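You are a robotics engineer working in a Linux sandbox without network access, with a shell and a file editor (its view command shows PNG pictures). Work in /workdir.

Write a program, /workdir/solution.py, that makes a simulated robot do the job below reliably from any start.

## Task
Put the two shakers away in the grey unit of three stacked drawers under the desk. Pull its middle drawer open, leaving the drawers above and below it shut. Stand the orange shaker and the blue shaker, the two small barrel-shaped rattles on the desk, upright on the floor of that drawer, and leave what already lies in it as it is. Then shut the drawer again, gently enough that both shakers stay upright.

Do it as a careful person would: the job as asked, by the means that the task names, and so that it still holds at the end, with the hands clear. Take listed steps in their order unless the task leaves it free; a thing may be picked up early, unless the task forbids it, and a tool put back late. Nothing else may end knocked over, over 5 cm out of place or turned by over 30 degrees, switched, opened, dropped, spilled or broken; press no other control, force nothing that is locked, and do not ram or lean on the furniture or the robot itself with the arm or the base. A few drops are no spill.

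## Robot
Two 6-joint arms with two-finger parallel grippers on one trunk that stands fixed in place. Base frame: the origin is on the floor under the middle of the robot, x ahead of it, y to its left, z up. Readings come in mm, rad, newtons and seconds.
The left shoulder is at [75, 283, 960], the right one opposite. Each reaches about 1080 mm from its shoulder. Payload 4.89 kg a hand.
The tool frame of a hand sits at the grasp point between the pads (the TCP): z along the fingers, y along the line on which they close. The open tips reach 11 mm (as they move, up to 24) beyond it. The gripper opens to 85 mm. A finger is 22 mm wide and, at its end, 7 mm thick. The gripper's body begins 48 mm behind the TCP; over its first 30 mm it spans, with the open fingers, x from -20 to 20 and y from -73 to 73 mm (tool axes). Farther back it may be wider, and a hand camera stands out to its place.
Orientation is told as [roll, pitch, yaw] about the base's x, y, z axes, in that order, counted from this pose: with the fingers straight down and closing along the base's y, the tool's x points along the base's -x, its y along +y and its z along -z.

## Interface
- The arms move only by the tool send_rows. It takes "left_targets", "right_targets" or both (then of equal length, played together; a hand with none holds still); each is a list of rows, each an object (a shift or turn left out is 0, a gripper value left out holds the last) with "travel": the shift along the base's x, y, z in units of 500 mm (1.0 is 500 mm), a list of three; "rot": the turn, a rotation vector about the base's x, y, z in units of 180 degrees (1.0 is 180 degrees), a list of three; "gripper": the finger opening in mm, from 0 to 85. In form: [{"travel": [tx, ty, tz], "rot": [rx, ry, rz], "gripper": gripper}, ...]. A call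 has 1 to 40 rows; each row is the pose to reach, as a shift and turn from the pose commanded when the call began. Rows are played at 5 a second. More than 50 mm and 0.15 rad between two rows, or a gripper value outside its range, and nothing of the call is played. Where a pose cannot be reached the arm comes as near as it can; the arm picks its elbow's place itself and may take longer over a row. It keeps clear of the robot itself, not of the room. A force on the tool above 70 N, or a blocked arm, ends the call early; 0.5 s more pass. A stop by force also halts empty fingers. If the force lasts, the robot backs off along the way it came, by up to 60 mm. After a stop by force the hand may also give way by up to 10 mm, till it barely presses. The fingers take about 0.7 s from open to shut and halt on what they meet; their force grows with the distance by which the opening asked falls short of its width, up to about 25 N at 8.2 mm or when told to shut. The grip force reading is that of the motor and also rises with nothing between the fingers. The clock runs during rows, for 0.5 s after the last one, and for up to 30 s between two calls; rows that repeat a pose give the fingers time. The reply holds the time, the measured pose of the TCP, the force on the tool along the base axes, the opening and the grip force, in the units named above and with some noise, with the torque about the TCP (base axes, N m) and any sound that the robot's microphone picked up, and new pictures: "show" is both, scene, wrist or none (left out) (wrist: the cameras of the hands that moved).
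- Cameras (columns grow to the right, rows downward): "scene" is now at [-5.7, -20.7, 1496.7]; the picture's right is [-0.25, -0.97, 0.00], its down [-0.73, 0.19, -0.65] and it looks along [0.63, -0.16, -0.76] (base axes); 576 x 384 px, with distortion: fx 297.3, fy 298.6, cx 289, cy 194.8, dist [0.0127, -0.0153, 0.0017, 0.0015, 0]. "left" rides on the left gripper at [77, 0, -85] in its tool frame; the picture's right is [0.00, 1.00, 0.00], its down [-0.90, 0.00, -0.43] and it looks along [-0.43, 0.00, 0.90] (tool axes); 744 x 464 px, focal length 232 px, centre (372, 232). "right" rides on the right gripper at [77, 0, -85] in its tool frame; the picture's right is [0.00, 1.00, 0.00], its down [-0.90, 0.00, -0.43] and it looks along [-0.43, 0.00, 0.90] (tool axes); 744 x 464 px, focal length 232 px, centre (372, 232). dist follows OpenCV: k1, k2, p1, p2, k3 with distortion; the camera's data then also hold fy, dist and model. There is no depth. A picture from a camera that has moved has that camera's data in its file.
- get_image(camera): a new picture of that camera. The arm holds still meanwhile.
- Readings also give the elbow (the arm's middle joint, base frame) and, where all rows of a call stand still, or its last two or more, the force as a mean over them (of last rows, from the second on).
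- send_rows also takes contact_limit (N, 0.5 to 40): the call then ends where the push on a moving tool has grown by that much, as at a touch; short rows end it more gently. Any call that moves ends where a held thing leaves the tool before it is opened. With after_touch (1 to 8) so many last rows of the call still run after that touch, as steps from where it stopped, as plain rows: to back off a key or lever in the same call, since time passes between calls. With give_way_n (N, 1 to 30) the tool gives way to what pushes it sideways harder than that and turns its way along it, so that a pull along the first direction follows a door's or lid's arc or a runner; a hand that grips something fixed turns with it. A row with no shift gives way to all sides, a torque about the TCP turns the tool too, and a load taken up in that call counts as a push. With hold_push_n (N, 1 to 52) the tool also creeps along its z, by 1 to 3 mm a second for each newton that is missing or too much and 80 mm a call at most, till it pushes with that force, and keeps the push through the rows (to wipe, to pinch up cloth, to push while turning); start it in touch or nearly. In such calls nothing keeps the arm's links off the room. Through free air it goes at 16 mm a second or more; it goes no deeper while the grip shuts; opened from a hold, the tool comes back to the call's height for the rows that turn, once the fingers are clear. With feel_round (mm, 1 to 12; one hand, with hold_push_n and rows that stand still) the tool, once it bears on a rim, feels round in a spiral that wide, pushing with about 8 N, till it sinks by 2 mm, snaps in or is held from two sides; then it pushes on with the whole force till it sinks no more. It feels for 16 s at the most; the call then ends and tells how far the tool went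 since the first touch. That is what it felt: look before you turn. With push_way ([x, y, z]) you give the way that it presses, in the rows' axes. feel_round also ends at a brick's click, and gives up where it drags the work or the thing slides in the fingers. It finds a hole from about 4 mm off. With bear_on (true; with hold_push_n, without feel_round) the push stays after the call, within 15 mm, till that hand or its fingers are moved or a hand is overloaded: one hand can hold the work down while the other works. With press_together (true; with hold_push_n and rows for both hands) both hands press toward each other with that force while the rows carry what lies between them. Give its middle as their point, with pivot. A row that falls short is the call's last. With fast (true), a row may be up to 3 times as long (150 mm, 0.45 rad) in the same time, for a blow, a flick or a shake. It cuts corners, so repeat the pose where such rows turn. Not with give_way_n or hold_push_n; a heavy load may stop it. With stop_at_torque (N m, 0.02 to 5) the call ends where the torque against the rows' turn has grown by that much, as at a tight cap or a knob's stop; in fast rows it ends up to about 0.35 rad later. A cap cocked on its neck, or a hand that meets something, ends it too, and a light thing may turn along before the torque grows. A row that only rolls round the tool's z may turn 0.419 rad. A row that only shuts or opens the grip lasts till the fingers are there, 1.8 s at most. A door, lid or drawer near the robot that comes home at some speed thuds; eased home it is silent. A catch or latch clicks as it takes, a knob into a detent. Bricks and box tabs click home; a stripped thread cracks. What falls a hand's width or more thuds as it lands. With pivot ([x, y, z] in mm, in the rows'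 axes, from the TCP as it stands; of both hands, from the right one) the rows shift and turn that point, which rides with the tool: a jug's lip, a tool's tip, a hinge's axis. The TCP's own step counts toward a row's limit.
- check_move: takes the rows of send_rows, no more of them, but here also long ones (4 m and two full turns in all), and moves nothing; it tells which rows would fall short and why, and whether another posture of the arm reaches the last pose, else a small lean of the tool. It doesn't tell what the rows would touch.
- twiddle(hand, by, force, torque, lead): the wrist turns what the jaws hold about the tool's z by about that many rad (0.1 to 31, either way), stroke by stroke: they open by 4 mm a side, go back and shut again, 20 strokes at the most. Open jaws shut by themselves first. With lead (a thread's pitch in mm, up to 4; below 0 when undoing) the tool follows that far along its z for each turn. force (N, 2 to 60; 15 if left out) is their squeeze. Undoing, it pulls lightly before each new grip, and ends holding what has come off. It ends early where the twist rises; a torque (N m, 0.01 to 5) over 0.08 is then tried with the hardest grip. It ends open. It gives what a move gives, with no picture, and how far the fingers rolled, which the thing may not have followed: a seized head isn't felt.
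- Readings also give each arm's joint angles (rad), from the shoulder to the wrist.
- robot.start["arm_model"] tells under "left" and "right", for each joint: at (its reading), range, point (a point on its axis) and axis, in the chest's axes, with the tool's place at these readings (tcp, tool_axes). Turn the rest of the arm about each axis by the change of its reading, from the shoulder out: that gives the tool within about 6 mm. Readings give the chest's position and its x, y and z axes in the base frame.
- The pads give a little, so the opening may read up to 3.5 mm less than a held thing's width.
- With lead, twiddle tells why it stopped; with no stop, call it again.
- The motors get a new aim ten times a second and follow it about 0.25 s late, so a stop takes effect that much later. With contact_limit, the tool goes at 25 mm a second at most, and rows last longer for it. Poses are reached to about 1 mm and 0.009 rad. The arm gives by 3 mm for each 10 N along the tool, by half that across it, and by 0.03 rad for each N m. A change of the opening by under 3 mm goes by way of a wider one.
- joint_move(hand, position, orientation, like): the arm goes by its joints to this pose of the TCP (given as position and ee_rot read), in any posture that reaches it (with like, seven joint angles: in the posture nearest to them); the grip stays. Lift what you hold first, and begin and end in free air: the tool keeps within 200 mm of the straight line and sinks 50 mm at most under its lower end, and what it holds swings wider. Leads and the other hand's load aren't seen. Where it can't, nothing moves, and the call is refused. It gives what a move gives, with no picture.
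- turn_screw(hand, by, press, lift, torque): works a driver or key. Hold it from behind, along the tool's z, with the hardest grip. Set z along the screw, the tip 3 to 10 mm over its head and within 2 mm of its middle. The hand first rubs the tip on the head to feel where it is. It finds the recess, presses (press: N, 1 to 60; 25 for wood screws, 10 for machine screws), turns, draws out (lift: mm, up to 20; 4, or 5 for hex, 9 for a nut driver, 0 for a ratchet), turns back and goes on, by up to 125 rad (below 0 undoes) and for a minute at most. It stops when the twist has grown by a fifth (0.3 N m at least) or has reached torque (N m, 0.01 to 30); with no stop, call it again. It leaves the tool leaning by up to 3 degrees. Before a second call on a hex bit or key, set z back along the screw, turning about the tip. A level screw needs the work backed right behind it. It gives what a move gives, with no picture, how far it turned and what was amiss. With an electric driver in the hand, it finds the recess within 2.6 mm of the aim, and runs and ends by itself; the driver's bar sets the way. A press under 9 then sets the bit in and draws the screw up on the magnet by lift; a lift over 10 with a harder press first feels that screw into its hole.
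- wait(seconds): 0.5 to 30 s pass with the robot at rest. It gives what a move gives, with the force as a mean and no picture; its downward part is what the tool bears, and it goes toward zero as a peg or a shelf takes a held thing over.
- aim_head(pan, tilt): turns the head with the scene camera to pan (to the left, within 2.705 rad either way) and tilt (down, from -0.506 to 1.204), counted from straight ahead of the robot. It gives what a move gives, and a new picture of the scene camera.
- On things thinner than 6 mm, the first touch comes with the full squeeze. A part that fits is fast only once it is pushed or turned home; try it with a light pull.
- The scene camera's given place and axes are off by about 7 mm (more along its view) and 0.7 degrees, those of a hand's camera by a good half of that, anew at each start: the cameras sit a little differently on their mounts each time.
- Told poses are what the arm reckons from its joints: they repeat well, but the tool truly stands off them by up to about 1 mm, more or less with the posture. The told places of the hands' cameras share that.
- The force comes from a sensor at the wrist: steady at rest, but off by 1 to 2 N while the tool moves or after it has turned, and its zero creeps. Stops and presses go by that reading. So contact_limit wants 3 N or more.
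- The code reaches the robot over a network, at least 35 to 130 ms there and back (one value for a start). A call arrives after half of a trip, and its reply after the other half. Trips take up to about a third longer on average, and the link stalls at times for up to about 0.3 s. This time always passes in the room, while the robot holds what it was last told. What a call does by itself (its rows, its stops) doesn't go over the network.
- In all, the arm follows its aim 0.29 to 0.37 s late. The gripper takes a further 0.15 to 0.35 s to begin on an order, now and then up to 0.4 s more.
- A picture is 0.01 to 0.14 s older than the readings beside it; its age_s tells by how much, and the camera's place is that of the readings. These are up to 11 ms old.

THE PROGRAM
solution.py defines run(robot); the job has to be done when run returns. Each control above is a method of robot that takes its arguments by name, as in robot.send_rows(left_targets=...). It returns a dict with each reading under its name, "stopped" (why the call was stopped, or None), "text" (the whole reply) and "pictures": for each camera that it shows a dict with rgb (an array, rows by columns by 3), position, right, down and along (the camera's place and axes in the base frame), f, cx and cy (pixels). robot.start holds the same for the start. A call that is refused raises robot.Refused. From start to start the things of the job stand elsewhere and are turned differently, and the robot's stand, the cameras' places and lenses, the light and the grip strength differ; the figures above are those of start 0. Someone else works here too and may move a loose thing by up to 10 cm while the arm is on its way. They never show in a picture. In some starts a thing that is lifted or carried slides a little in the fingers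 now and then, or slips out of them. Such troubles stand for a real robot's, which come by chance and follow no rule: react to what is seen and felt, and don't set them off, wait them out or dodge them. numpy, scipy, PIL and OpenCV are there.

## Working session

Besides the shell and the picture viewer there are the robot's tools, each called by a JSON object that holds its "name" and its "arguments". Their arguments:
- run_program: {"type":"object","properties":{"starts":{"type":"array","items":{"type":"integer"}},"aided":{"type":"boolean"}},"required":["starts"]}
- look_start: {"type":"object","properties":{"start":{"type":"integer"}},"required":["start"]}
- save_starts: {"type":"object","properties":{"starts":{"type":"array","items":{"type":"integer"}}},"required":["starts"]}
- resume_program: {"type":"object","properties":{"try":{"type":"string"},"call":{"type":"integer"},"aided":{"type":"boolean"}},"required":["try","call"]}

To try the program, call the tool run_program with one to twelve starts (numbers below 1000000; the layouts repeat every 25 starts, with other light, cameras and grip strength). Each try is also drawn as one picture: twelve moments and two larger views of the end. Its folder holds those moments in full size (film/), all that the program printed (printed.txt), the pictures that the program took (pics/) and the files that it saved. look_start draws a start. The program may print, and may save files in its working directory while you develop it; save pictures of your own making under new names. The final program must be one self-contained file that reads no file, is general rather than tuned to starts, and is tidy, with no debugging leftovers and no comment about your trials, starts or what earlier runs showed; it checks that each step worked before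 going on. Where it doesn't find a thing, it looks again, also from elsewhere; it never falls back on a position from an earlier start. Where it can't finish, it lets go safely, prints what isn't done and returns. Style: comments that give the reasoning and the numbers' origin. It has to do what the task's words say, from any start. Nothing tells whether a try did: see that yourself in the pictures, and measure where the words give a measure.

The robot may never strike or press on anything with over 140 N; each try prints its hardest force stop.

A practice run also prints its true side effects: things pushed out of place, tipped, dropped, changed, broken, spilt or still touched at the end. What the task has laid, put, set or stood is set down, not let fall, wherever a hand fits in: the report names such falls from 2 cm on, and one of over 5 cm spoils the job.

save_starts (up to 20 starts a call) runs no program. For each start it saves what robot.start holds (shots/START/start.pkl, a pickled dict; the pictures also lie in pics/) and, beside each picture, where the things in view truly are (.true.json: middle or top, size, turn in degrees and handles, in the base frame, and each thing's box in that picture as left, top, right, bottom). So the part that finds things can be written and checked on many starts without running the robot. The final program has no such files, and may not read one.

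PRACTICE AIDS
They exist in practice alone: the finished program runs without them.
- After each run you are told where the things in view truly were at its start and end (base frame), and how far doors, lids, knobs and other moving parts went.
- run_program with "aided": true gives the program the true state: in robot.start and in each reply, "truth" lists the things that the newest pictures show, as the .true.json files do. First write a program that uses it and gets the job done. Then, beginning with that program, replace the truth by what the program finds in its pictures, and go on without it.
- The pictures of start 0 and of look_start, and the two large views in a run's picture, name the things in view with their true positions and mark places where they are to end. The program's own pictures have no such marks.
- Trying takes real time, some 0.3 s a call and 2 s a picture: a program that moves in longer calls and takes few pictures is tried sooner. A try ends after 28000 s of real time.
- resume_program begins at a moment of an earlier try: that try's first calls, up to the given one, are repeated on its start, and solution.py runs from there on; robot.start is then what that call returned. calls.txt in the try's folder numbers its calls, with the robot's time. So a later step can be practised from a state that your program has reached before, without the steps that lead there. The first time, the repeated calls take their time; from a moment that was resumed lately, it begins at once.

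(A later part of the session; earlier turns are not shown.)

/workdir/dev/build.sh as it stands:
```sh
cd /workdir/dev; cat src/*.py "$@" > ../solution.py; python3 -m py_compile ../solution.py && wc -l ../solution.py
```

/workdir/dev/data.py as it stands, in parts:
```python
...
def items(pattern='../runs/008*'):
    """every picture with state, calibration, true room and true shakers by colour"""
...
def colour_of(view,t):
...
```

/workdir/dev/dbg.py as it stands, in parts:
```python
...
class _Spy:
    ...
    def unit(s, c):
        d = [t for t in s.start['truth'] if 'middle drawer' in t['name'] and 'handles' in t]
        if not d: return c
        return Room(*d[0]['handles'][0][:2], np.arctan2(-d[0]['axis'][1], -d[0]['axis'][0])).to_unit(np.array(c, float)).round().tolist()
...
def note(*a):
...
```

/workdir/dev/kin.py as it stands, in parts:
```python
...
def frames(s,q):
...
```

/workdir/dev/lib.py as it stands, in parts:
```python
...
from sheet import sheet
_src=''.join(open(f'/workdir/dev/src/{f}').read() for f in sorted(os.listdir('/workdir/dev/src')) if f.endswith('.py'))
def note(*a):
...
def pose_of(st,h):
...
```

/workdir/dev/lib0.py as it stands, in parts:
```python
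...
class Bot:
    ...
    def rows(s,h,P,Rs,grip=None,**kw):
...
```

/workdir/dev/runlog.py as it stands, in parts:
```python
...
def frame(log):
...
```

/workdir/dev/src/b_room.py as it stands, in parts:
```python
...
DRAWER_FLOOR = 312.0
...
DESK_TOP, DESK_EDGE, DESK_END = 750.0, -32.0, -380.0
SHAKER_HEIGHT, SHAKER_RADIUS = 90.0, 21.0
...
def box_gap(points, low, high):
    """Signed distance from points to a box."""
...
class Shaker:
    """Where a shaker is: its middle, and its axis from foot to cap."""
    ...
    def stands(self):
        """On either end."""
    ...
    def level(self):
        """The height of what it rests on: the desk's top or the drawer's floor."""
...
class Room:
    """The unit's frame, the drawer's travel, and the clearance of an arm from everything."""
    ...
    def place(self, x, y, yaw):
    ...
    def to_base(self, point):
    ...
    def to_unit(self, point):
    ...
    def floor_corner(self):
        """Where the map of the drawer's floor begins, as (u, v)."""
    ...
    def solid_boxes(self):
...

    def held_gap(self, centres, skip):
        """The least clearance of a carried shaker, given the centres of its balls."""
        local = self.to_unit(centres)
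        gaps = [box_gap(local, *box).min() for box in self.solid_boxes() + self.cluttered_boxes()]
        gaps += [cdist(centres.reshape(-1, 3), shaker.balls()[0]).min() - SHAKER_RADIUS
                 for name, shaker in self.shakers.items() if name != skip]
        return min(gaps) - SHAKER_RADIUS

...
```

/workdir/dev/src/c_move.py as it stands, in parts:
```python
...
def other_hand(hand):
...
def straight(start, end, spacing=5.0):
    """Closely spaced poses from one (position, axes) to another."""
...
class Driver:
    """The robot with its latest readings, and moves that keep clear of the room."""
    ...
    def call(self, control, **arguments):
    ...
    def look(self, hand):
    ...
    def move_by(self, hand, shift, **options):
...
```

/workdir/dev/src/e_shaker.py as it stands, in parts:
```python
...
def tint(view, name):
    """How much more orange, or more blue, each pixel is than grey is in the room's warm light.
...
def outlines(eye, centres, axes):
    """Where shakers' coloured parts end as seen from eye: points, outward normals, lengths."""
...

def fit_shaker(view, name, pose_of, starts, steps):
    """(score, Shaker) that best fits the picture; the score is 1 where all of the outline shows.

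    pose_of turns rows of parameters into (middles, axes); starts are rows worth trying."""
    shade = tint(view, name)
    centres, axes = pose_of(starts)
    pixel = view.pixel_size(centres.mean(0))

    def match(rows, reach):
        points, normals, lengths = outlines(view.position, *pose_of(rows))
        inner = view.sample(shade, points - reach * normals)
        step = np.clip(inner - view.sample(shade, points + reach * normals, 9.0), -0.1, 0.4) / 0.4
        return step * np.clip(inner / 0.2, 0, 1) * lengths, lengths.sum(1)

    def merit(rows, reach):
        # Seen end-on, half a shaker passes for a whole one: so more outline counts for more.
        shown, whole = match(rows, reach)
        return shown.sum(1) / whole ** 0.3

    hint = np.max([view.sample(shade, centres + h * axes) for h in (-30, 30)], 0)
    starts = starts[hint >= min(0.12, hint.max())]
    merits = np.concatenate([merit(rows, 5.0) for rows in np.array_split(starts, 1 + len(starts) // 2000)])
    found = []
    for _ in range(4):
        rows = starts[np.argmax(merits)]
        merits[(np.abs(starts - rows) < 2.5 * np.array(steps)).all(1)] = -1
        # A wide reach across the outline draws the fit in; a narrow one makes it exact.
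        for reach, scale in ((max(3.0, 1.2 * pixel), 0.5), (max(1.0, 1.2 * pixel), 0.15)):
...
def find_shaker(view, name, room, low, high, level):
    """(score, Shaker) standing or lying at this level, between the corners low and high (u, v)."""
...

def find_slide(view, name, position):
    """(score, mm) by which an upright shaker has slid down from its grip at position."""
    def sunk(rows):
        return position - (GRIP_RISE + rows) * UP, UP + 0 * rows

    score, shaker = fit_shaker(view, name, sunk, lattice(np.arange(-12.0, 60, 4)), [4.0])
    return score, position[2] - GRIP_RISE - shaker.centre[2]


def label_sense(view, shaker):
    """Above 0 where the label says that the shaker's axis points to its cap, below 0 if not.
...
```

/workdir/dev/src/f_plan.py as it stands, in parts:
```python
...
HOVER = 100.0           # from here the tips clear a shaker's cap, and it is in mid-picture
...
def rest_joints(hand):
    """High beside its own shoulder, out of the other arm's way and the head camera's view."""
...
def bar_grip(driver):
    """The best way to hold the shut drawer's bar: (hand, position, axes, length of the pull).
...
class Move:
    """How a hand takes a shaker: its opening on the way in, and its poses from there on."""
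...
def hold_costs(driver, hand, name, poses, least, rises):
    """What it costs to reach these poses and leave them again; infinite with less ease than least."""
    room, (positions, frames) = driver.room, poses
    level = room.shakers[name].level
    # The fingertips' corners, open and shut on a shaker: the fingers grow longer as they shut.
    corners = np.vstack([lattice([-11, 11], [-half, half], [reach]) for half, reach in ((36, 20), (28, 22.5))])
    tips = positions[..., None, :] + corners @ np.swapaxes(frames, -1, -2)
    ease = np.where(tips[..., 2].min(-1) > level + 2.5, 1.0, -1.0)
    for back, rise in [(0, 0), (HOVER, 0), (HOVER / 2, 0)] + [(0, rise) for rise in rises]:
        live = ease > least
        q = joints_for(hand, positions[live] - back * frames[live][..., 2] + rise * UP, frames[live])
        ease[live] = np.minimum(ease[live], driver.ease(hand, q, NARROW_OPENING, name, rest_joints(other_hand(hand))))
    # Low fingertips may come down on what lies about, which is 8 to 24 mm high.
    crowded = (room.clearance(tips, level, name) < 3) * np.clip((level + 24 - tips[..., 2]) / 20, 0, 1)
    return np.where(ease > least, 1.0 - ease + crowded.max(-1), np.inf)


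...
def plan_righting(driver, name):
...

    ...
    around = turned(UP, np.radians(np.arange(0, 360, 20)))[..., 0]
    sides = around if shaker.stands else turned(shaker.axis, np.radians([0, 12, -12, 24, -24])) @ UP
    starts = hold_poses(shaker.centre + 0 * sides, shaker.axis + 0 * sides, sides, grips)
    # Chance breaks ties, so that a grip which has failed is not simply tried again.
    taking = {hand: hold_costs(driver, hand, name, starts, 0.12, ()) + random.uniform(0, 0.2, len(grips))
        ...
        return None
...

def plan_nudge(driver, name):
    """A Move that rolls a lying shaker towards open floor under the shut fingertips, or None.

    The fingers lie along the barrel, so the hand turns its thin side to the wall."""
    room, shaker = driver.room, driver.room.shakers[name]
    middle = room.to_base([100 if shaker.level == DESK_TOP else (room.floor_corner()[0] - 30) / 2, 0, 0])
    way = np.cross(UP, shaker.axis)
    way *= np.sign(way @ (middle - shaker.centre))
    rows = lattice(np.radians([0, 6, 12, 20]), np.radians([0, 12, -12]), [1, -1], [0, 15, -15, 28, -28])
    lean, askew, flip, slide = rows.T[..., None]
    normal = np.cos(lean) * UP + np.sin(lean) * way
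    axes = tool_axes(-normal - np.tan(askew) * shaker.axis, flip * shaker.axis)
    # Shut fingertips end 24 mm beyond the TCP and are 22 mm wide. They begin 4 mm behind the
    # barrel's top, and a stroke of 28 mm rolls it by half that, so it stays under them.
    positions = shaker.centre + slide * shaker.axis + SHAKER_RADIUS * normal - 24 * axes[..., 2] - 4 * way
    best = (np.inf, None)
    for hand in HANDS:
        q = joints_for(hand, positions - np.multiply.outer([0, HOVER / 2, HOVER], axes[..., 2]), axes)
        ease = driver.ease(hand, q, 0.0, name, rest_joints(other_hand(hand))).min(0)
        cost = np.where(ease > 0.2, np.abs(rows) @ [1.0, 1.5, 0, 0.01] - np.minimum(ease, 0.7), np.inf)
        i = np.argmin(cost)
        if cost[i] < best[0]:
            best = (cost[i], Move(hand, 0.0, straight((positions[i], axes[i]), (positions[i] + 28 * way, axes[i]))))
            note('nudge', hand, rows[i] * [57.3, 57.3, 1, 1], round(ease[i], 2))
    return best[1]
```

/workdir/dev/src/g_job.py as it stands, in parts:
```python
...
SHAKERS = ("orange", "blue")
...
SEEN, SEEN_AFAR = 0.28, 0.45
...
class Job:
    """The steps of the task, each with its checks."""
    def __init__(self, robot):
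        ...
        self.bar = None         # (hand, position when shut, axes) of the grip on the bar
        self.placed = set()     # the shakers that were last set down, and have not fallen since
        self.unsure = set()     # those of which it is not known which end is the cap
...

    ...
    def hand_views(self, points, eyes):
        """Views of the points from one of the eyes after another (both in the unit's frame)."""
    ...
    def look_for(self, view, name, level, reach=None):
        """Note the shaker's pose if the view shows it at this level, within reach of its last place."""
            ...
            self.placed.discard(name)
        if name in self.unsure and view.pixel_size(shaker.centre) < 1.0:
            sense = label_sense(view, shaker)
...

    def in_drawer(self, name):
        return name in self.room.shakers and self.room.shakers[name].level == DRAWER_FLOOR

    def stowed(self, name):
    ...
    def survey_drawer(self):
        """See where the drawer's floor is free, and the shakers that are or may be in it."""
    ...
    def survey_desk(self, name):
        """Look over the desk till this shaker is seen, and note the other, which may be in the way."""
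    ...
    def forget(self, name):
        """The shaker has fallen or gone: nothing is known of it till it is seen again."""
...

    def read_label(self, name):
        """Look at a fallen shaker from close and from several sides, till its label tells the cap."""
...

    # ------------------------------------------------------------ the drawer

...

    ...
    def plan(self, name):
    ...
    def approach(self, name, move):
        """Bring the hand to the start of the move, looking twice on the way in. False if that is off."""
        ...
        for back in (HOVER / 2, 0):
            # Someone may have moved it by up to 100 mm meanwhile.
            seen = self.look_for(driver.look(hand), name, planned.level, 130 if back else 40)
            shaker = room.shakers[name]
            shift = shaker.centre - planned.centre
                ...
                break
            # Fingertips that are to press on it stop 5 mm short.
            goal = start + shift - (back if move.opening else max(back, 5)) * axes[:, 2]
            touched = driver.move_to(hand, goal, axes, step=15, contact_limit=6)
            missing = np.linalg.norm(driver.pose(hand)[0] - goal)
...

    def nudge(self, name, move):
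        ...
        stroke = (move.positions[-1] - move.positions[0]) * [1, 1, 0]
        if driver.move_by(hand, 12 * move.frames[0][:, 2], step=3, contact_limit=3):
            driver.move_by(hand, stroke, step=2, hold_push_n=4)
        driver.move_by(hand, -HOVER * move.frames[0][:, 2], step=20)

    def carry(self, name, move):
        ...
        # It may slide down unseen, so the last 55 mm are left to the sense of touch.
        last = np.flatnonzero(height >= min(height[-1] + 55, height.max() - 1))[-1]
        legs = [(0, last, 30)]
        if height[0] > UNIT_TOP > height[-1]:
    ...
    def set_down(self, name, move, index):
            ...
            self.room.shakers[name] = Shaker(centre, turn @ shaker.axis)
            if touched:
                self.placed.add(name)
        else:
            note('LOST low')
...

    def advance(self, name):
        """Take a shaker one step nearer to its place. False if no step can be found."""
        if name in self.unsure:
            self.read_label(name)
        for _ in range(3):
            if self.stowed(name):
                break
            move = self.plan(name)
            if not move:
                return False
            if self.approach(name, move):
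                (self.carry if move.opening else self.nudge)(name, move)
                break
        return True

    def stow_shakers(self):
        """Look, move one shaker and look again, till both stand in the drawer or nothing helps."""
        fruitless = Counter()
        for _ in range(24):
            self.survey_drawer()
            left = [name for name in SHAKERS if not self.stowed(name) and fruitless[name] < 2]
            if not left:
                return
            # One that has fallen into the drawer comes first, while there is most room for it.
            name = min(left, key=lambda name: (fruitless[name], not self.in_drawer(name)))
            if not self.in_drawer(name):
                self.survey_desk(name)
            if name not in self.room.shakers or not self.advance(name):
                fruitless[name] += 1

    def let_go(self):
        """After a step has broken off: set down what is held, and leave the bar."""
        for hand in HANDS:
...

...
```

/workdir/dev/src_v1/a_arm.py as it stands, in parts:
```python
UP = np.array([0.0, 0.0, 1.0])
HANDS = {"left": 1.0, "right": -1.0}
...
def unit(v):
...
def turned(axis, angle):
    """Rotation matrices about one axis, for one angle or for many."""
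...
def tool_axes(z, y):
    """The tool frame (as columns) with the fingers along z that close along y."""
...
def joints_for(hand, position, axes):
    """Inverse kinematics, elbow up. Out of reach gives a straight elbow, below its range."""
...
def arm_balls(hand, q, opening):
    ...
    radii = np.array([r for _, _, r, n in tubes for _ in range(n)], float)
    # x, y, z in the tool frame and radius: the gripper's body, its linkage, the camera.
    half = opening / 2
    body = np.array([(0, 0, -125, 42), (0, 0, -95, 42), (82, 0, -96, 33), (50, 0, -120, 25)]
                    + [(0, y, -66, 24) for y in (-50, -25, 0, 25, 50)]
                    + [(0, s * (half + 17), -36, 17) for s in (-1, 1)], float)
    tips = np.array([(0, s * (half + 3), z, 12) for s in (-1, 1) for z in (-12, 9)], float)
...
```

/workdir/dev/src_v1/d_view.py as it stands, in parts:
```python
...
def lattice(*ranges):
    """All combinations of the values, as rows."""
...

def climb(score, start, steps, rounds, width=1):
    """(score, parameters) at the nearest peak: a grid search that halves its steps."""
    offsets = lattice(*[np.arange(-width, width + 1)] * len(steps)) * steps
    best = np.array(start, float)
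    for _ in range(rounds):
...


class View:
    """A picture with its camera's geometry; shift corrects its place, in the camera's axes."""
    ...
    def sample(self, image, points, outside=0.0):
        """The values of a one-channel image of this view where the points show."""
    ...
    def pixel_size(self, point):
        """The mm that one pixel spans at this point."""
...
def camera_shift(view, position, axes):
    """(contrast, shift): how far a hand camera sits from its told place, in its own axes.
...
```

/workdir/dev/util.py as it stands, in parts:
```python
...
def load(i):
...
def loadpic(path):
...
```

View /workdir/view/over.png

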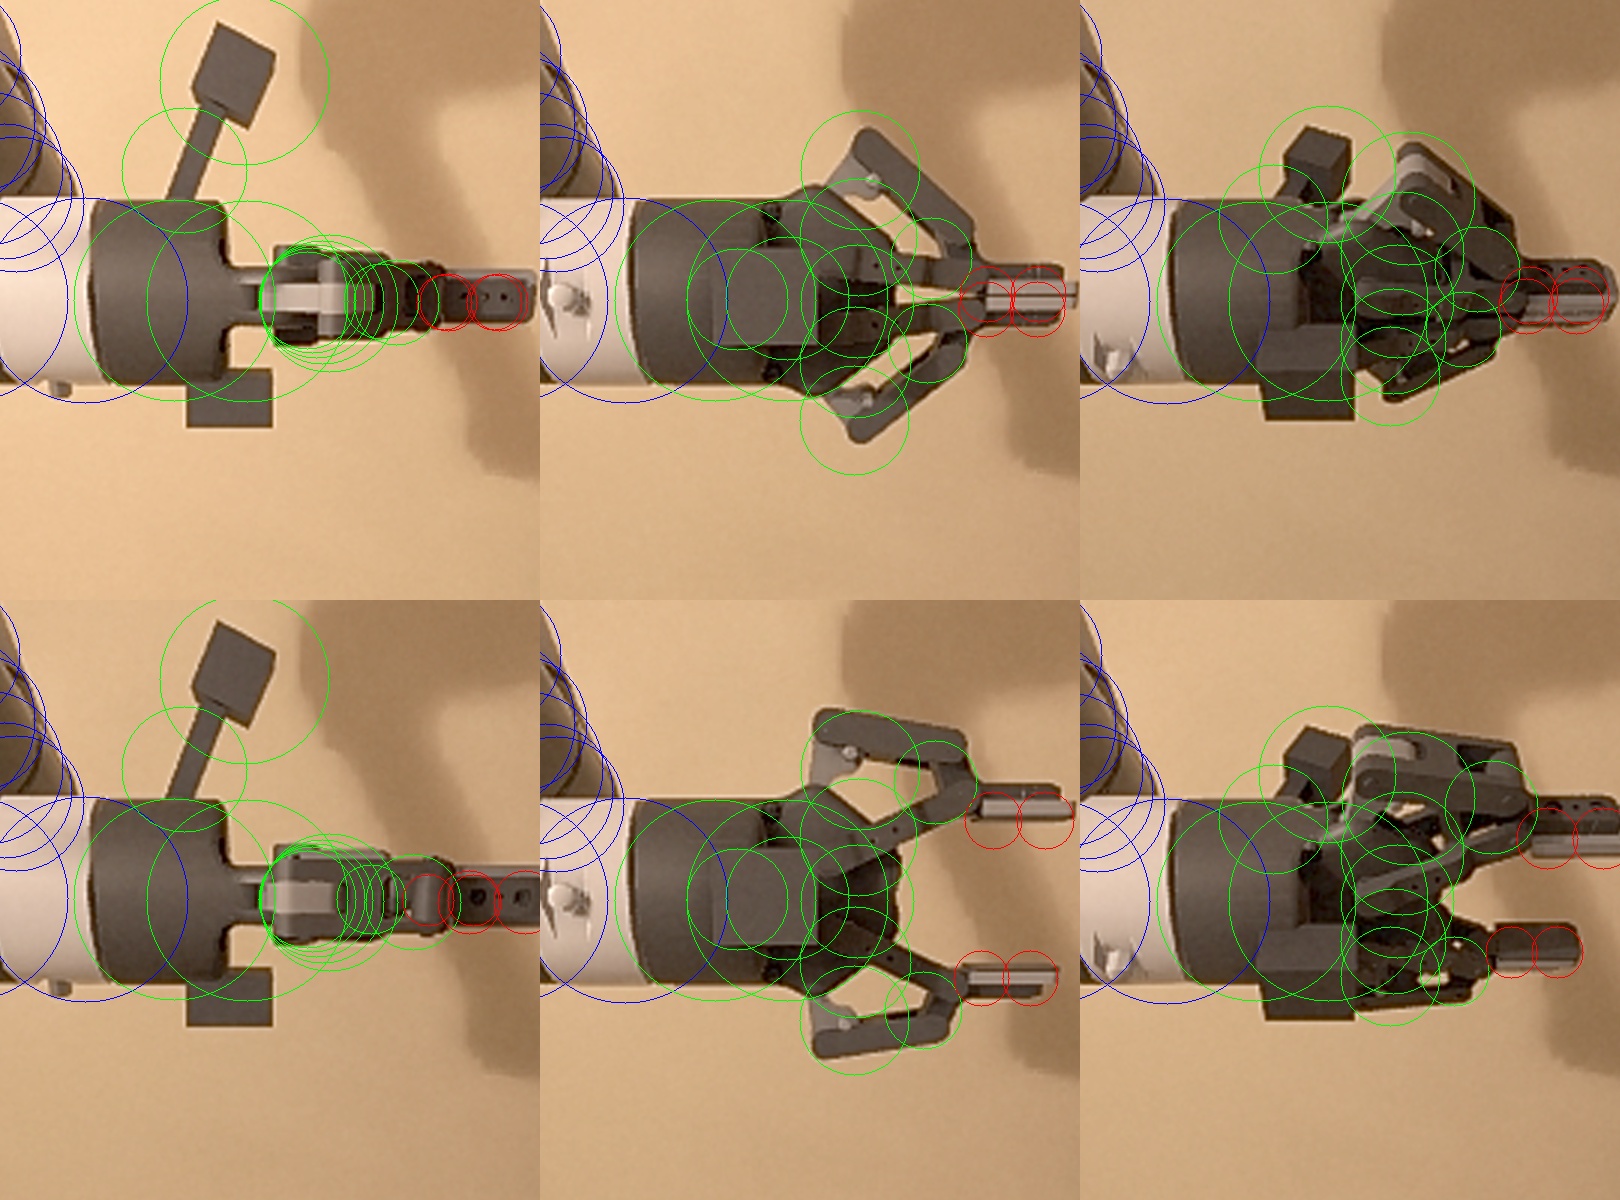

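```bash
cd /workdir/dev; rm -rf src_v2; cp -r src src_v2; python3 - <<'EOF'
def sub(f,a,b,cnt=1):
    p='/workdir/dev/src/'+f; s=open(p).read()
    assert s.count(a)>=1,(f,a)
    if cnt==1: assert s.count(a)==1,(f,a,s.count(a))
    open(p,'w').write(s.replace(a,b))
sub('a_arm.py','''    # x, y, z in the tool frame and radius: the gripper's body, its linkage, the camera.
    half = opening / 2
    body = np.array([(0, 0, -125, 42), (0, 0, -95, 42), (82, 0, -96, 33), (50, 0, -120, 25)]
                    + [(0, y, -66, 24) for y in (-50, -25, 0, 25, 50)]
                    + [(0, s * (half + 17), -36, 17) for s in (-1, 1)], float)''',
'''    # x, y, z in the tool frame and radius, from pictures of the hand: the gripper's body, the
    # camera and its stalk, the box on the other side, and the fingers' linkage.
    half = opening / 2
    body = np.array([(0, 0, -125, 42), (0, 0, -95, 42), (87, 0, -99, 32), (50, 0, -120, 25),
                     (-36, 0, -96, 25), (-36, 0, -111, 25)]
                    + [(0, y, -66, 24) for y in (-50, -25, 0, 25, 50)]
                    + [(0, s * (half + 20), -37, 17) for s in (-1, 1)], float)''')
sub('b_room.py','''    def held_gap(self, centres, skip):''','''    def tip_gap(self, points):
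        """How far points on the fingertips are from the furniture."""
        return np.min([box_gap(self.to_unit(points), *box) for box in self.solid_boxes()], 0)

    def held_gap(self, centres, skip):''')
sub('d_view.py','''    offsets = lattice(*[np.arange(-width, width + 1)] * len(steps)) * steps
''','''    offsets = lattice(*[[0, -1, 1]] * len(steps)) * steps
''')
sub('d_view.py','def climb(score, start, steps, rounds, width=1):','def climb(score, start, steps, rounds):')
sub('e_shaker.py','''def fit_shaker(view, name, pose_of, starts, steps):
    """(score, Shaker) that best fits the picture; the score is 1 where all of the outline shows.

    pose_of turns rows of parameters into (middles, axes); starts are rows worth trying."""
    shade = tint(view, name)
    centres, axes = pose_of(starts)
    pixel = view.pixel_size(centres.mean(0))

    def match(rows, reach):
        points, normals, lengths = outlines(view.position, *pose_of(rows))
        inner = view.sample(shade, points - reach * normals)
        step = np.clip(inner - view.sample(shade, points + reach * normals, 9.0), -0.1, 0.4) / 0.4
        return step * np.clip(inner / 0.2, 0, 1) * lengths, lengths.sum(1)
''','''def fit_shaker(views, name, pose_of, starts, steps):
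    """(score, Shaker) that best fits the views; the score is 1 where all of the outline shows.

    pose_of turns rows of parameters into (middles, axes); starts are rows worth trying."""
    shades = [tint(view, name) for view in views]
    centres, axes = pose_of(starts)
    pixel = views[0].pixel_size(centres.mean(0))

    def match(rows, reach):
        shown, whole = 0, 0
        for view, shade in zip(views, shades):
            points, normals, lengths = outlines(view.position, *pose_of(rows))
            inner = view.sample(shade, points - reach * normals)
            step = np.clip(inner - view.sample(shade, points + reach * normals, 9.0), -0.1, 0.4) / 0.4
            shown, whole = shown + step * np.clip(inner / 0.2, 0, 1) * lengths, whole + lengths.sum(1)
        return shown, whole
''')
sub('e_shaker.py','hint = np.max([view.sample(shade, centres + h * axes) for h in (-30, 30)], 0)','hint = np.max([views[0].sample(shades[0], centres + h * axes) for h in (-30, 30)], 0)')
sub('e_shaker.py','fit_shaker(view, name, ','fit_shaker([view], name, ',0)
sub('e_shaker.py','''def find_slide(view, name, position):''','''def find_again(view, name, shaker):
    """(score, Shaker) close to where this one is, at the same height and slope."""
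    def shifted(rows):
        return shaker.centre + rows * [1, 1, 0], turned(UP, rows[:, 2]) @ shaker.axis

    return fit_shaker([view], name, shifted, lattice([-6.0, 0, 6], [-6.0, 0, 6], [0]), [4.0, 4.0, 0.1])


def find_resting(views, name, shaker):
    """How a shaker rests that the first view took for standing or lying on the level.

    It may be on top of something, up to 24 mm high, which only several views can tell."""
    ray = views[0].position - shaker.centre
    shifts = np.array([ray / ray[2], [1, 0, 0], [0, 1, 0]])
    across = unit(np.cross(shaker.axis, ray))
    slopes = np.array([across, np.cross(shaker.axis, across)])

    def free(rows):
        return shaker.centre + rows[:, :3] @ shifts, unit(shaker.axis + rows[:, 3:] @ slopes)

    starts = lattice(np.arange(0.0, 31, 6), [-6, 0, 6], [-6, 0, 6], [-0.15, 0, 0.15], np.arange(-0.6, 0.7, 0.15))
    found = fit_shaker(views, name, free, starts, [6.0, 6.0, 6.0, 0.15, 0.15])[1]
    note('resting', found.centre - shaker.centre, found.axis @ shaker.axis, found.axis[2])
    # Within the cameras' error of the level, the level is the better guess.
    return found if found.centre[2] > shaker.centre[2] + 5 else find_again(views[-1], name, shaker)[1]


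def find_slide(view, name, position):''')
EOF
cat > t_rest.py <<'EOF'
from data import *
import sys,lib
lib.note=lambda *a:None
for pat in sys.argv[1:]:
    first={};cnt=0
    for it in items(pat):
        if it['cam']=='scene': continue
        v=None
        for t in it['truth']:
            c=np.array(t['centre'],float)
            if c[2]>400 or it['room'].pulled is None or it['room'].pulled<200: continue
            v=v or View(loadpic(it['f']),it['cal']); name=colour_of(v,t); key=(it['run'],tuple((c/3).round())); room=it['room']
            dist=np.linalg.norm(v.position-c)
            if key not in first:
                if dist<260: continue
                low=room.floor_corner()+12
                s,sh=find_shaker(v,name,room,low,np.array([470-room.pulled,-low[1]]),DRAWER_FLOOR)
                first[key]=[[v],sh,name,0]; continue
            f=first[key]
            if dist>260 or f[3]>=3: continue
            f[3]+=1; f[0].append(v); t0=time.process_time()
            r=find_resting(f[0],f[2],f[1]); s2,a=find_again(v,f[2],r)
            print(it['run'][8:],it['n'],f[2],len(f[0]),'true',room.to_unit(c).round(),t['tilt'],'first',(f[1].centre-c).round(),'rest',(r.centre-c).round(),'tilt',round(np.degrees(np.arccos(abs(r.axis[2])))),'again',round(s2,2),(a.centre-c).round(),f'{time.process_time()-t0:.1f}s')
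EOF
python3 t_rest.py '../runs/011*' '../runs/008_start3[28]' 2>&1 | cut -c1-190
```

```text
011_start47 37 orange 2 true [-221.  -72.  333.] 90 first [1. 4. 0.] rest [ 3. -1.  0.] tilt 90 again 0.74 [ 3. -1.  0.] 0.6s
011_start47 39 orange 3 true [-221.  -72.  333.] 90 first [1. 4. 0.] rest [0. 0. 0.] tilt 90 again 0.67 [0. 0. 0.] 0.7s
011_start47 41 orange 4 true [-221.  -72.  333.] 90 first [1. 4. 0.] rest [-3. -0.  0.] tilt 90 again 0.52 [-3. -0.  0.] 0.9s
011_start47 53 blue 2 true [-83.  13. 333.] 90 first [197. -21.  24.] rest [193. -22.  36.] tilt 18 again 0.0 [187. -28.  36.] 0.5s
011_start47 55 blue 3 true [-83.  13. 333.] 90 first [197. -21.  24.] rest [167. -38.  53.] tilt 14 again 0.06 [168. -38.  53.] 0.7s
011_start47 57 blue 4 true [-83.  13. 333.] 90 first [197. -21.  24.] rest [170. -29.  54.] tilt 3 again 0.01 [165. -34.  54.] 0.9s
011_start47 69 orange 2 true [-244.  -97.  357.] 0 first [ 0. -1.  0.] rest [ 1. -3.  0.] tilt 0 again 0.56 [ 1. -2.  0.] 0.6s
011_start47 71 orange 3 true [-244.  -97.  357.] 0 first [ 0. -1.  0.] rest [ 2. -1.  0.] tilt 0 again 0.57 [ 2. -1.  0.] 0.8s
011_start48 53 orange 2 true [-141.  -80.  332.] 90 first [-3.  2.  1.] rest [-1. -3.  1.] tilt 90 again 0.53 [-1. -3.  1.] 0.6s
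011_start48 55 orange 3 true [-141.  -80.  332.] 90 first [-3.  2.  1.] rest [1. 0. 1.] tilt 90 again 0.56 [1. 0. 1.] 0.8s
011_start48 57 orange 4 true [-141.  -80.  332.] 90 first [-3.  2.  1.] rest [-2. -1.  1.] tilt 90 again 0.28 [-2. -1.  1.] 1.0s
011_start48 73 orange 2 true [-177.  -93.  356.] 90 first [  5.  -6. -23.] rest [ 1.  0. -1.] tilt 88 again 0.8 [ 2.  0. -1.] 0.4s
011_start48 77 orange 3 true [-177.  -93.  356.] 90 first [  5.  -6. -23.] rest [ 2.  1. -2.] tilt 88 again 0.71 [ 1.  1. -2.] 0.6s
011_start48 80 orange 4 true [-177.  -93.  356.] 90 first [  5.  -6. -23.] rest [ 2.  0. -2.] tilt 89 again 0.66 [ 2.  0. -2.] 0.9s
011_start49 51 orange 2 true [-221.  -54.  357.] 0 first [-0.  4.  0.] rest [-6. -2.  0.] tilt 0 again 0.0 [-12.  -8.   0.] 0.7s
011_start49 51 blue 2 true [ 21.   4. 333.] 90 first [ 1. -3.  0.] rest [ 1. -1.  0.] tilt 90 again 0.79 [ 1. -2.  0.] 0.6s
011_start49 53 orange 3 true [-221.  -54.  357.] 0 first [-0.  4.  0.] rest [-6. -2.  0.] tilt 0 again 0.0 [-12.  -8.   0.] 1.0s
011_start49 53 blue 3 true [ 21.   4. 333.] 90 first [ 1. -3.  0.] rest [-1. -2.  0.] tilt 90 again 0.86 [-1. -2.  0.] 0.8s
011_start49 57 orange 4 true [-221.  -54.  357.] 0 first [-0.  4.  0.] rest [-6. -2.  0.] tilt 0 again 0.0 [-12.  -8.   0.] 1.3s
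011_start49 57 blue 4 true [ 21.   4. 333.] 90 first [ 1. -3.  0.] rest [-0. -2.  0.] tilt 90 again 0.88 [-0. -2.  0.] 1.0s
011_start50 35 orange 2 true [-74.   1. 333.] 90 first [-1. -1.  0.] rest [-1. -3.  0.] tilt 90 again 0.66 [-1. -3.  0.] 0.5s
011_start50 37 orange 3 true [-74.   1. 333.] 90 first [-1. -1.  0.] rest [-1.  1.  0.] tilt 90 again 0.72 [-1.  1.  0.] 0.8s
011_start50 39 orange 4 true [-74.   1. 333.] 90 first [-1. -1.  0.] rest [-1. -1.  0.] tilt 90 again 0.66 [-1. -1.  0.] 1.0s
011_start50 49 blue 2 true [-41. -28. 333.] 90 first [-9. 16. 24.] rest [-14.  12.  47.] tilt 29 again 0.04 [-13.  12.  47.] 0.4s
011_start50 51 blue 3 true [-41. -28. 333.] 90 first [-9. 16. 24.] rest [-16.  15.  48.] tilt 24 again 0.09 [-18.  14.  48.] 0.6s
011_start50 53 blue 4 true [-41. -28. 333.] 90 first [-9. 16. 24.] rest [-16.   2.  41.] tilt 10 again 0.07 [-16.   5.  41.] 0.7s
011_start50 63 blue 2 true [-245.  -76.  333.] 90 first [ -9. -15.  24.] rest [ -7. -12.  58.] tilt 6 again 0.11 [ -6. -11.  58.] 0.4s
011_start50 65 blue 3 true [-245.  -76.  333.] 90 first [ -9. -15.  24.] rest [ -6. -11.  52.] tilt 6 again 0.01 [  5. -15.  52.] 0.7s
011_start50 67 blue 4 true [-245.  -76.  333.] 90 first [ -9. -15.  24.] rest [-4. -3. 52.] tilt 34 again 0.03 [-2. -8. 52.] 0.9s
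011_start50 77 orange 2 true [-254. -114.  333.] 90 first [-0.  4.  0.] rest [-1. -2.  0.] tilt 90 again 0.74 [-1. -2.  0.] 0.6s
011_start50 79 orange 3 true [-254. -114.  333.] 90 first [-0.  4.  0.] rest [-2. -2.  0.] tilt 90 again 0.51 [-2. -2.  0.] 0.8s
011_start50 81 orange 4 true [-254. -114.  333.] 90 first [-0.  4.  0.] rest [-2. -2.  0.] tilt 90 again 0.4 [-2. -1.  0.] 1.0s
011_start50 112 orange 2 true [-91.  86. 357.] 0 first [0. 2. 0.] rest [ 0. -1.  5.] tilt 2 again 0.01 [ 2. -1.  5.] 0.5s
011_start50 112 blue 2 true [-103.  -28.  357.] 0 first [-0.  0.  0.] rest [-0. -1.  0.] tilt 0 again 0.72 [-0. -1.  0.] 0.6s
011_start50 115 blue 3 true [-103.  -28.  357.] 0 first [-0.  0.  0.] rest [-0. -2.  0.] tilt 0 again 0.75 [-0. -2.  0.] 0.8s
011_start50 117 orange 3 true [-91.  86. 357.] 0 first [0. 2. 0.] rest [-1. -1.  0.] tilt 0 again 0.57 [-1. -1.  0.] 0.9s
011_start50 117 blue 4 true [-103.  -28.  357.] 0 first [-0.  0.  0.] rest [-2. -1.  0.] tilt 0 again 0.74 [-2. -1.  0.] 0.9s
011_start50 119 orange 4 true [-91.  86. 357.] 0 first [0. 2. 0.] rest [-1. -1.  0.] tilt 0 again 0.55 [-1. -1.  0.] 1.4s
```

```bash
cd /workdir/dev; cat > edit.py <<'EOF'
def sub(f,a,b,cnt=1):
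    p='/workdir/dev/src/'+f; s=open(p).read()
    assert s.count(a)>=1,(f,a)
    if cnt==1: assert s.count(a)==1,(f,a,s.count(a))
    open(p,'w').write(s.replace(a,b))
def between(f,a,b,new):
    """replace from the start of a up to (not including) b; b None = end of file"""
    p='/workdir/dev/src/'+f; s=open(p).read()
    assert s.count(a)==1,(f,a,s.count(a))
    i=s.index(a); j=len(s) if b is None else s.index(b,i+1)
    open(p,'w').write(s[:i]+new+s[j:])
EOF
python3 - <<'EOF'
from edit import *
sub('f_plan.py','''    ease = np.where(tips[..., 2].min(-1) > level + 2.5, 1.0, -1.0)
''','''    ease = np.where(room.tip_gap(tips).min(-1) > 2.5, 1.0, -1.0)
''')
sub('f_plan.py','''    sides = around if shaker.stands else turned(shaker.axis, np.radians([0, 12, -12, 24, -24])) @ UP
''','''    sides = around if shaker.stands else turned(shaker.axis, np.radians([0, 12, -12, 24, -24])) @ UP
    sides = unit(sides - np.outer(sides @ shaker.axis, shaker.axis))
''')
between('f_plan.py','def plan_nudge(',None,'''def plan_nudge(driver, name):
    """A Move that rolls a lying shaker towards open floor under the shut fingertips, or None.

    The hand closes along the barrel, so it turns its thin side to a wall, and it leans the way
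    that the shaker is to go, so it reaches under the top drawer."""
    room, shaker = driver.room, driver.room.shakers[name]
    middle = room.to_base([100 if shaker.level == DESK_TOP else (room.floor_corner()[0] - 30) / 2, 0, 0])
    way = unit(np.cross(UP, shaker.axis))
    way *= np.sign(way @ (middle - shaker.centre))
    rows = lattice(np.radians([0, 10, 20, 30, 40, 50, 58]), np.radians([0, 15, -15, 30, -30]), [1, -1],
                   [0, 15, -15, 28, -28], [-8, 4])
    # The tips' lower edge starts 8 mm behind the barrel's top, or beside a wall 4 mm before it.
    # A stroke of 36 mm rolls the barrel by half that, so it stays under the tips.
    rows = rows[(rows[:, 4] < 0) | (rows[:, 0] < 0.4)]
    lean, askew, flip, slide, offset = rows.T[..., None]
    axes = tool_axes(-np.cos(lean) * UP - np.sin(lean) * way - np.tan(askew) * shaker.axis, flip * shaker.axis)
    # Shut, the tips end 24 mm beyond the TCP and span 22 by 14 mm.
    corners = lattice([-11, 11], [-7, 7], [24]) @ np.swapaxes(axes, 1, 2)
    lowest = corners[np.arange(len(rows)), np.argmin(corners @ (UP - 0.01 * way), 1)]
    positions = shaker.centre + slide * shaker.axis + offset * way + (SHAKER_RADIUS - 1) * UP - lowest
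    stops = positions + np.array([0 * positions, 36 * way + 0 * positions, -HOVER / 2 * axes[..., 2], -HOVER * axes[..., 2]])
    free = room.tip_gap(positions[:, None] + corners).min(1) > 1.5
    best = (np.inf, None)
    for hand in HANDS:
        ease = driver.ease(hand, joints_for(hand, stops, axes), 0.0, name, rest_joints(other_hand(hand))).min(0)
        cost = np.abs(rows) @ [0.4, 1.0, 0, 0.01, -0.03] - np.minimum(ease, 0.7) + driver.random.uniform(0, 0.1, len(rows))
        cost[~free | (ease < 0.2)] = np.inf
        i = np.argmin(cost)
        if cost[i] < best[0]:
            best = (cost[i], Move(hand, 0.0, straight((stops[0, i], axes[i]), (stops[1, i], axes[i]))))
            note('nudge', hand, rows[i] * [57.3, 57.3, 1, 1, 1], round(ease[i], 2))
    return best[1]
''')
sub('g_job.py','''        self.placed = set()     # the shakers''','''        self.sighting = {}      # the view in which each shaker was last found
        self.placed = set()     # the shakers''')
between('g_job.py','''        if name in self.unsure and view.pixel_size''','''    def in_drawer''','''        self.room.shakers[name], self.sighting[name] = shaker, view
        return True

    def look_again(self, view, name):
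        """Correct the shaker's pose from close by. It may have been moved by up to 100 mm meanwhile."""
        known = self.room.shakers[name]
        score, shaker = find_again(view, name, known)
        note('again', round(score, 2))
        # Where no more is asked than whether it is still there, less of its outline will do.
        if score < (SEEN_AFAR if known.level == DESK_TOP else SEEN - 0.06):
            return self.look_for(view, name, known.level, 130)
        self.room.shakers[name] = shaker
        return True

''')
between('g_job.py','    def read_label(','    # ------------------------------------------------------------ the drawer','''    def inspect(self, name):
        """Look at a fallen shaker from close and from several sides: how it rests, and its label."""
        room, first, views = self.room, self.room.shakers[name], [self.sighting[name]]
        centre = room.to_unit(first.centre)
        if first.stands:
            rays = turned(UP, np.radians([0, 120, 240, 60, 180, 300])) @ [115, 0, 150]
        else:
            # The last eye is for one that has rolled under the desk.
            rays = turned(first.axis @ room.axes, np.radians([0, 45, -45])) @ (195 * UP)
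            rays = np.vstack([rays, [-150, 0, 150]])
        for view in self.hand_views(centre[None], centre + rays):
            views.append(view)
            shaker = room.shakers[name] = find_resting(views, name, first)
            sense = label_sense(view, find_again(view, name, shaker)[1])
            note('label', sense)
            if name in self.unsure and abs(sense) >= 5:
                shaker.axis *= np.sign(sense)
                self.unsure.remove(name)
            if name not in self.unsure:
                break
        # The label may face the floor. It is sought once more when the shaker stands.
        if first.stands:
            self.unsure.discard(name)

''')
sub('g_job.py','''            # Someone may have moved it by up to 100 mm meanwhile.
            seen = self.look_for(driver.look(hand), name, planned.level, 130 if back else 40)
''','''            seen = self.look_again(driver.look(hand), name)
''')
sub('g_job.py','''        if driver.move_by(hand, 12 * move.frames[0][:, 2], step=3, contact_limit=3):
            driver.move_by(hand, stroke, step=2, hold_push_n=4)
''','''        if driver.move_by(hand, -15 * UP, step=3, contact_limit=3):
            driver.move_by(hand, stroke, step=2, hold_push_n=4, push_way=[0, 0, -1])
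''')
sub('g_job.py','''            # Fingertips that are to press on it stop 5 mm short.
            goal = start + shift - (back if move.opening else max(back, 5)) * axes[:, 2]
''','''            # Fingertips that are to press on it stop 6 mm above it.
            goal = start + shift - back * axes[:, 2] + (0 if move.opening else 6) * UP
''')
sub('g_job.py','''        last = np.flatnonzero(height >= min(height[-1] + 55, height.max() - 1))[-1]
''','''        aside = np.linalg.norm((move.positions - move.positions[-1])[:, :2], axis=1) > 1
        turning = np.abs(move.frames - move.frames[-1]).max((1, 2)) > 0.01
        last = np.flatnonzero(np.r_[True, (aside | turning)[:-1]] | (height >= min(height[-1] + 55, height.max() - 5)))[-1]
''')
sub('g_job.py','''            if touched:
                self.placed.add(name)
''','''            # One that has slid far has more fallen than been set down, and is taken once more.
            if touched and position[2] < height + 20:
                self.placed.add(name)
''')
between('g_job.py','    def advance(','    def let_go(','''    def advance(self, name):
        """Take a shaker one step nearer to its place. False if that comes to nothing."""
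        if name in self.unsure or self.in_drawer(name) or not self.room.shakers[name].stands:
            self.inspect(name)
        if self.stowed(name):
            return True
        for _ in range(3):
            move = self.plan(name)
            if not move:
                break
            if self.approach(name, move):
                (self.carry if move.opening else self.nudge)(name, move)
                return True
        return False

    def stow_shakers(self):
        """Look, move one shaker and look again, till both stand in the drawer or nothing helps."""
        steps, fruitless = Counter(), Counter()
        while True:
            self.survey_drawer()
            left = [name for name in SHAKERS if not self.stowed(name) and fruitless[name] < 3 and steps[name] < 20]
            if not left:
                return
            # One that has fallen into the drawer comes first, while there is most room for it.
            name = min(left, key=lambda name: (fruitless[name] > 1, not self.in_drawer(name)))
            if not self.in_drawer(name):
                self.survey_desk(name)
            steps[name] += 1
            if name not in self.room.shakers or not self.advance(name):
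                fruitless[name] += 1

''')
EOF
cat > mkresume.py <<'EOF'
"""harness that takes over the state of earlier aided runs: mkresume.py run:call:fallen[:placed] ..."""
from data import *
import sys
cases={}
for a in sys.argv[1:]:
    run,call,fallen,*placed=a.split(':');run='../runs/'+run;call=int(call)
    log=pickle.load(open(run+'/log.pkl','rb'));R,o=frame(log)
    room=Room(*o[:2],np.arctan2(R[1,0],R[0,0]))
    d=[t for n in range(call) for t in log[n][2].get('truth') or [] if 'middle drawer' in t['name'] and 'handles' in t][-1]
    cal={h:camera_shift(View(loadpic(f'{run}/pics/000_{h}.png')),*pose_of(log[0][2],h))[1].round(2).tolist() for h in HANDS}
    cases[log[call][2]['t']]=dict(room=[float(o[0]),float(o[1]),float(room.yaw)],pulled=float(-room.to_unit(np.array(d['handles'][0]))[0]),cal=cal,fallen=fallen,placed=placed)
open('x_resume.py','w').write('''

# ======== practice only: take over the state of an earlier try
_CASES = %r
def _init(self, robot):
    self.robot, self.now, self.room = robot, dict(robot.start), None
    self.random = np.random.default_rng(0)
    self.case = _CASES[min(_CASES, key=lambda t: abs(t - robot.start['t']))]
    self.shifts = {h: [np.array(self.case['cal'][h])] * 5 for h in HANDS}
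    robot.start['pictures'] = dict(robot.start.get('pictures') or {}, scene=self.call('get_image', camera='scene')['pictures']['scene'])
    robot.fixed = Room(*self.case['room'])
Driver.__init__ = _init
def _locate(self):
    self.room = self.driver.room = Room(*self.driver.case['room'])
def _open(self):
    case = self.driver.case
    *self.bar, pull = bar_grip(self.driver)
    self.room.pulled = case['pulled']
    self.forget(case['fallen'])
    for name in case['placed']:
        self.placed.add(name); self.room.shakers[name] = Shaker(self.room.to_base([-220, -50, 357]))
Job.locate_unit, Job.open_drawer = _locate, _open
''' % cases)
print(cases)
EOF
python3 - <<'EOF'
p='/workdir/dev/dbg.py'
s=open(p).read()
s=s.replace("""        d = [t for t in s.start['truth']""","""        if 'fixed' in s.__dict__: return s.fixed.to_unit(np.array(c, float)).round().tolist()
        d = [t for t in s.start['truth']""")
open(p,'w').write(s)
EOF
python3 mkresume.py 011_start49:47:blue:orange 011_start48:69:orange 008_start32:49:orange 008_start38:71:blue:orange; sh build.sh x_resume.py dbg.py; sh tr.sh 008_start32 44 52; sh tr.sh 008_start38 68 73
(timeout 500 python3 t_right.py '../runs/010*' 6 > /tmp/r1.txt 2>&1 &) ; timeout 500 python3 t_right.py '../runs/008_start3[2-6]' 6; cat /tmp/r1.txt
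```

```text
1620 ../solution.py
44 left 31 t 112.2 [493.3, -13.9, 482.2] F [4.1, 1.7, -1.6] w 0.0 g 15.2 STOP r30: the held thing left the tool
   # LOST r30: the held thing left the tool
45 left 1 t 114.2 [493.4, -14.2, 482.3] F [5.3, 1.1, -2] w 84.8 g 0.1 
46 left 7 t 116.3 [493.6, -14.1, 542.8] F [5.4, 1, -2.5] w 84.8 g 0.1 
47 left 5 t 118.1 [493.1, -13.9, 632.1] F [4.7, 1.3, -1.9] w 85.2 g 0.0 
   # eye ((-120.44), 0, 660) left
48 left 4 t 119.8 [487.8, 21.3, 568.4] F [5.2, 1.2, -1.6] w 84.8 g 0.1 
49 pic 'left'}
      truth [([558, -100, 332], 90), ([924, -237, 795], 0)]
   # floor 0.08 0.0
   # fit orange (0.19, [-83, -144, 357]) (0.79, [-112, -139, 333])
   # fit blue (0.03, [40, -127, 357]) (0.06, [-90, -117, 333])
   # eye (-40, 0, 1130) left
50 left 15 t 124.0 [625, 39.6, 1015.4] F [4.6, 1.1, -2.5] w 85.2 g 0.1 
51 pic 'left'}
      truth [([558, -100, 332], 90), ([924, -237, 795], 0)]
   # fit blue (0.91, [257, -278, 795]) (0.54, [408, 290, 771])
   # transfer blue right -12.00 -0.98 -2.57 [-196.44  -52.    367.  ]
52 left 31 t 132.6 [430.2, 469.1, 1079.9] F [-0.2, 0.3, 0.7] w 85.2 g 0.0 
68 right 7 t 164.2 [669.7, -27.8, 497.5] F [0.4, -0.5, -0.6] w 84.8 g 0.1 
69 right 5 t 165.9 [670.2, -27.7, 587.6] F [0.1, -0.6, -0.7] w 84.8 g 0.0 
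   # eye ((-174.76), 0, 660) right
70 right 16 t 169.9 [564.1, 7.3, 565] F [0.6, -2, -0.3] w 84.8 g 0.1 
71 pic 'right'}
      truth [([589, -129, 357], 0), ([739, 69, 333], 90)]
   # floor 0.07 -8.0
   # fit orange (0.45, [-252, -46, 357]) (0.37, [20, -55, 333])
   # fit blue (0.22, [-64, -8, 357]) (0.8, [-8, -9, 333])
72 right 33 t 179.3 [438.5, -214.1, 404.9] F [0.5, 1.8, -0.4] w 34.0 g 0.1 
73 pic 'right'}
      truth [([589, -129, 357], 0), ([739, 69, 333], 90)]
   # bar 0.91 -0.03
008_start32 [674.  40.] 0 331 U nnnnnnn(-67,11,119) U nnnnnnn(-73,12,100) nnLU nnnnnnn(-29,-132,190) 4.9s
008_start33 [766.  46.] 45 385 nLU nnnLU U LU LU U 6.7s
008_start34 [767. 116.] 45 360 LU LU LU LU U LU 8.2s
008_start35 [767.  45.] 45 383 LU U U LU LU nLLU 7.1s
010_start43 [731. 151.] 45 359 nnLU U U LU LU LU 7.5s
010_start44 [767. 116.] 45 361 U LU LU LU LU U 8.8s
010_start45 [731. 151.] 45 361 LU LU LU LU U LLU 8.7s
010_start46 [731.  81.] 45 385 LU LU U nLU LU nLU 7.5sTraceback (most recent call last):
  File "/workdir/dev/mkresume.py", line 11, in <module>
    cases[log[call][2]['t']]=dict(room=[float(o[0]),float(o[1]),float(room.yaw)],pulled=float(-room.to_unit(np.array(d['handles'][0]))[0]),cal=cal,fallen=fallen,placed=placed)
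          ~~~~~~~~~~~~^^^^^
KeyError: 't'
cat: x_resume.py: No such file or directory
```

```bash
cd /workdir/dev; python3 mkresume.py 011_start49:47:blue:orange 011_start48:69:orange 008_start32:48:orange 008_start38:70:blue:orange | cut -c1-300; sh build.sh x_resume.py dbg.py
```

```text
{110.6: {'room': [767.0, 116.0, 0.7853981633974483], 'pulled': 361.3315651863258, 'cal': {'left': [-0.5, -10.5, 2.0], 'right': [1.5, 1.25, -4.0]}, 'fallen': 'blue', 'placed': ['orange']}, 179.2: {'room': [696.0, 116.0, 0.7853981633974483], 'pulled': 384.66608896548183, 'cal': {'left': [1.5, 1.0, 3.0
1642 ../solution.py
```

{"name": "resume_program", "arguments": {"try": "011_start49", "call": 47, "aided": true}}

```text
start 49: the program ran to its end; ended at 412 s after 104 calls; force stops 0; side effects: none; picture: runs/020_start49/film.png
truly, at the start (base frame, mm): middle drawer unit drawer middle [918.0, 268.0, 349.0], slid to 0.0 (shut 0.0, open 405.0); shaker middle [899.0, 156.0, 795.0], turned 97.0 degrees; shaker middle [733.0, 168.0, 795.0], turned 146.0 degrees; marker middle [855.0, 429.0, 757.0], turned -41.0 degrees; drive middle [833.0, 536.0, 808.0], turned -45.0 degrees; charger switch middle [934.0, 420.0, 780.0], turned to -12.0 degrees (shut -12.0, open 12.0); pen middle [710.0, 575.0, 754.0], turned -48.0 degrees; drive middle [863.0, 566.0, 808.0], turned -45.0 degrees; copy button middle [752.0, 627.0, 805.0], slid to -0.0 (shut 0.0, open 2.0); drive rack middle [863.0, 566.0, 765.0], turned -45.0 degrees; drive middle [892.0, 595.0, 808.0], turned -45.0 degrees; battery charger middle [978.0, 426.0, 765.0], turned -45.0 degrees; dock switch middle [696.0, 682.0, 806.0], turned to -12.0 degrees (shut -12.0, open 12.0); battery middle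 [1009.0, 348.0, 757.0], turned -37.0 degrees; drive dock middle [744.0, 674.0, 777.0], turned -45.0 degrees; battery middle [1026.0, 318.0, 757.0], turned -59.0 degrees
truly, at the end (base frame, mm): middle drawer unit drawer middle [918.0, 268.0, 349.0], slid to -0.0 (shut 0.0, open 405.0); pen middle [710.0, 575.0, 754.0], turned -48.0 degrees
truly, parts that move: middle drawer unit drawer slides from 0 (shut) to 405 (open) mm: 0 at the start, 0 to 361 on the way, -0 at the end; charger switch turns from -12 (shut) to 12 (open) degrees: -12 at the start, -12 to -12 on the way, -12 at the end; copy button slides from 0 (shut) to 2 (open) mm: -0 at the start, -0 to -0 on the way, -0 at the end; dock switch turns from -12 (shut) to 12 (open) degrees: -12 at the start, -12 to -12 on the way, -12 at the end; top drawer unit drawer slides from 0 (shut) to 405 (open) mm: 0 at the start, 0 to 0 on the way, -0 at the end; bottom drawer unit drawer slides from 0 (shut) to 405 (open) mm: 0 at the start, 0 to 0 on the way, 0 at the end; microphone switch turns from -12 (shut) to 12 (open) degrees: -12 at the start, -12 to -12 on the way, -12 at the end
Both shakers stand in the middle drawer, and it is shut.
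```

{"name": "resume_program", "arguments": {"try": "008_start32", "call": 48, "aided": true}}

```text
start 32: the program ran to its end; ended at 477 s after 103 calls; force stops 0; side effects: charger was pushed out of place; picture: runs/021_start32/film.png
truly, at the start (base frame, mm): middle drawer unit drawer middle [888.0, 40.0, 349.0], slid to 0.0 (shut 0.0, open 405.0); shaker middle [835.0, 279.0, 795.0], turned -64.0 degrees; shaker middle [924.0, -237.0, 795.0], turned -159.0 degrees; guitar pick middle [969.0, -219.0, 751.0], turned -90.0 degrees; guitar pick middle [1013.0, -265.0, 751.0], turned -40.0 degrees; marker middle [958.0, 198.0, 757.0], turned -86.0 degrees; tin lid middle [1000.0, -140.0, 778.0], turned -90.0 degrees; pen middle [959.0, 404.0, 754.0], turned -93.0 degrees; drive middle [1018.0, 290.0, 808.0], turned -90.0 degrees; pick tin middle [1000.0, -140.0, 765.0], turned -90.0 degrees; guitar pick middle [1059.0, -222.0, 751.0], turned 10.0 degrees; copy button middle [1025.0, 412.0, 805.0], slid to -0.0 (shut 0.0, open 2.0); charger switch middle [1007.0, 136.0, 780.0], turned to -12.0 degrees (shut -12.0, open 12.0); drive middle [1060.0, 290.0, 808.0], turned -90.0 degrees
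truly, at the end (base frame, mm): middle drawer unit drawer middle [888.0, 40.0, 349.0], slid to 0.0 (shut 0.0, open 405.0)
truly, parts that move: middle drawer unit drawer slides from 0 (shut) to 405 (open) mm: 0 at the start, 0 to 331 on the way, 0 at the end; copy button slides from 0 (shut) to 2 (open) mm: -0 at the start, -0 to -0 on the way, -0 at the end; charger switch turns from -12 (shut) to 12 (open) degrees: -12 at the start, -12 to -12 on the way, -12 at the end; top drawer unit drawer slides from 0 (shut) to 405 (open) mm: 0 at the start, 0 to 0 on the way, 0 at the end; bottom drawer unit drawer slides from 0 (shut) to 405 (open) mm: 0 at the start, 0 to 0 on the way, 0 at the end; dock switch turns from -12 (shut) to 12 (open) degrees: -12 at the start, -12 to -12 on the way, -12 at the end; second spring contact slides from 0 (shut) to 4 (open) mm: -0 at the start, -0 to -0 on the way, -0 at the end
Both shakers stand in the middle drawer, and it is shut.
```

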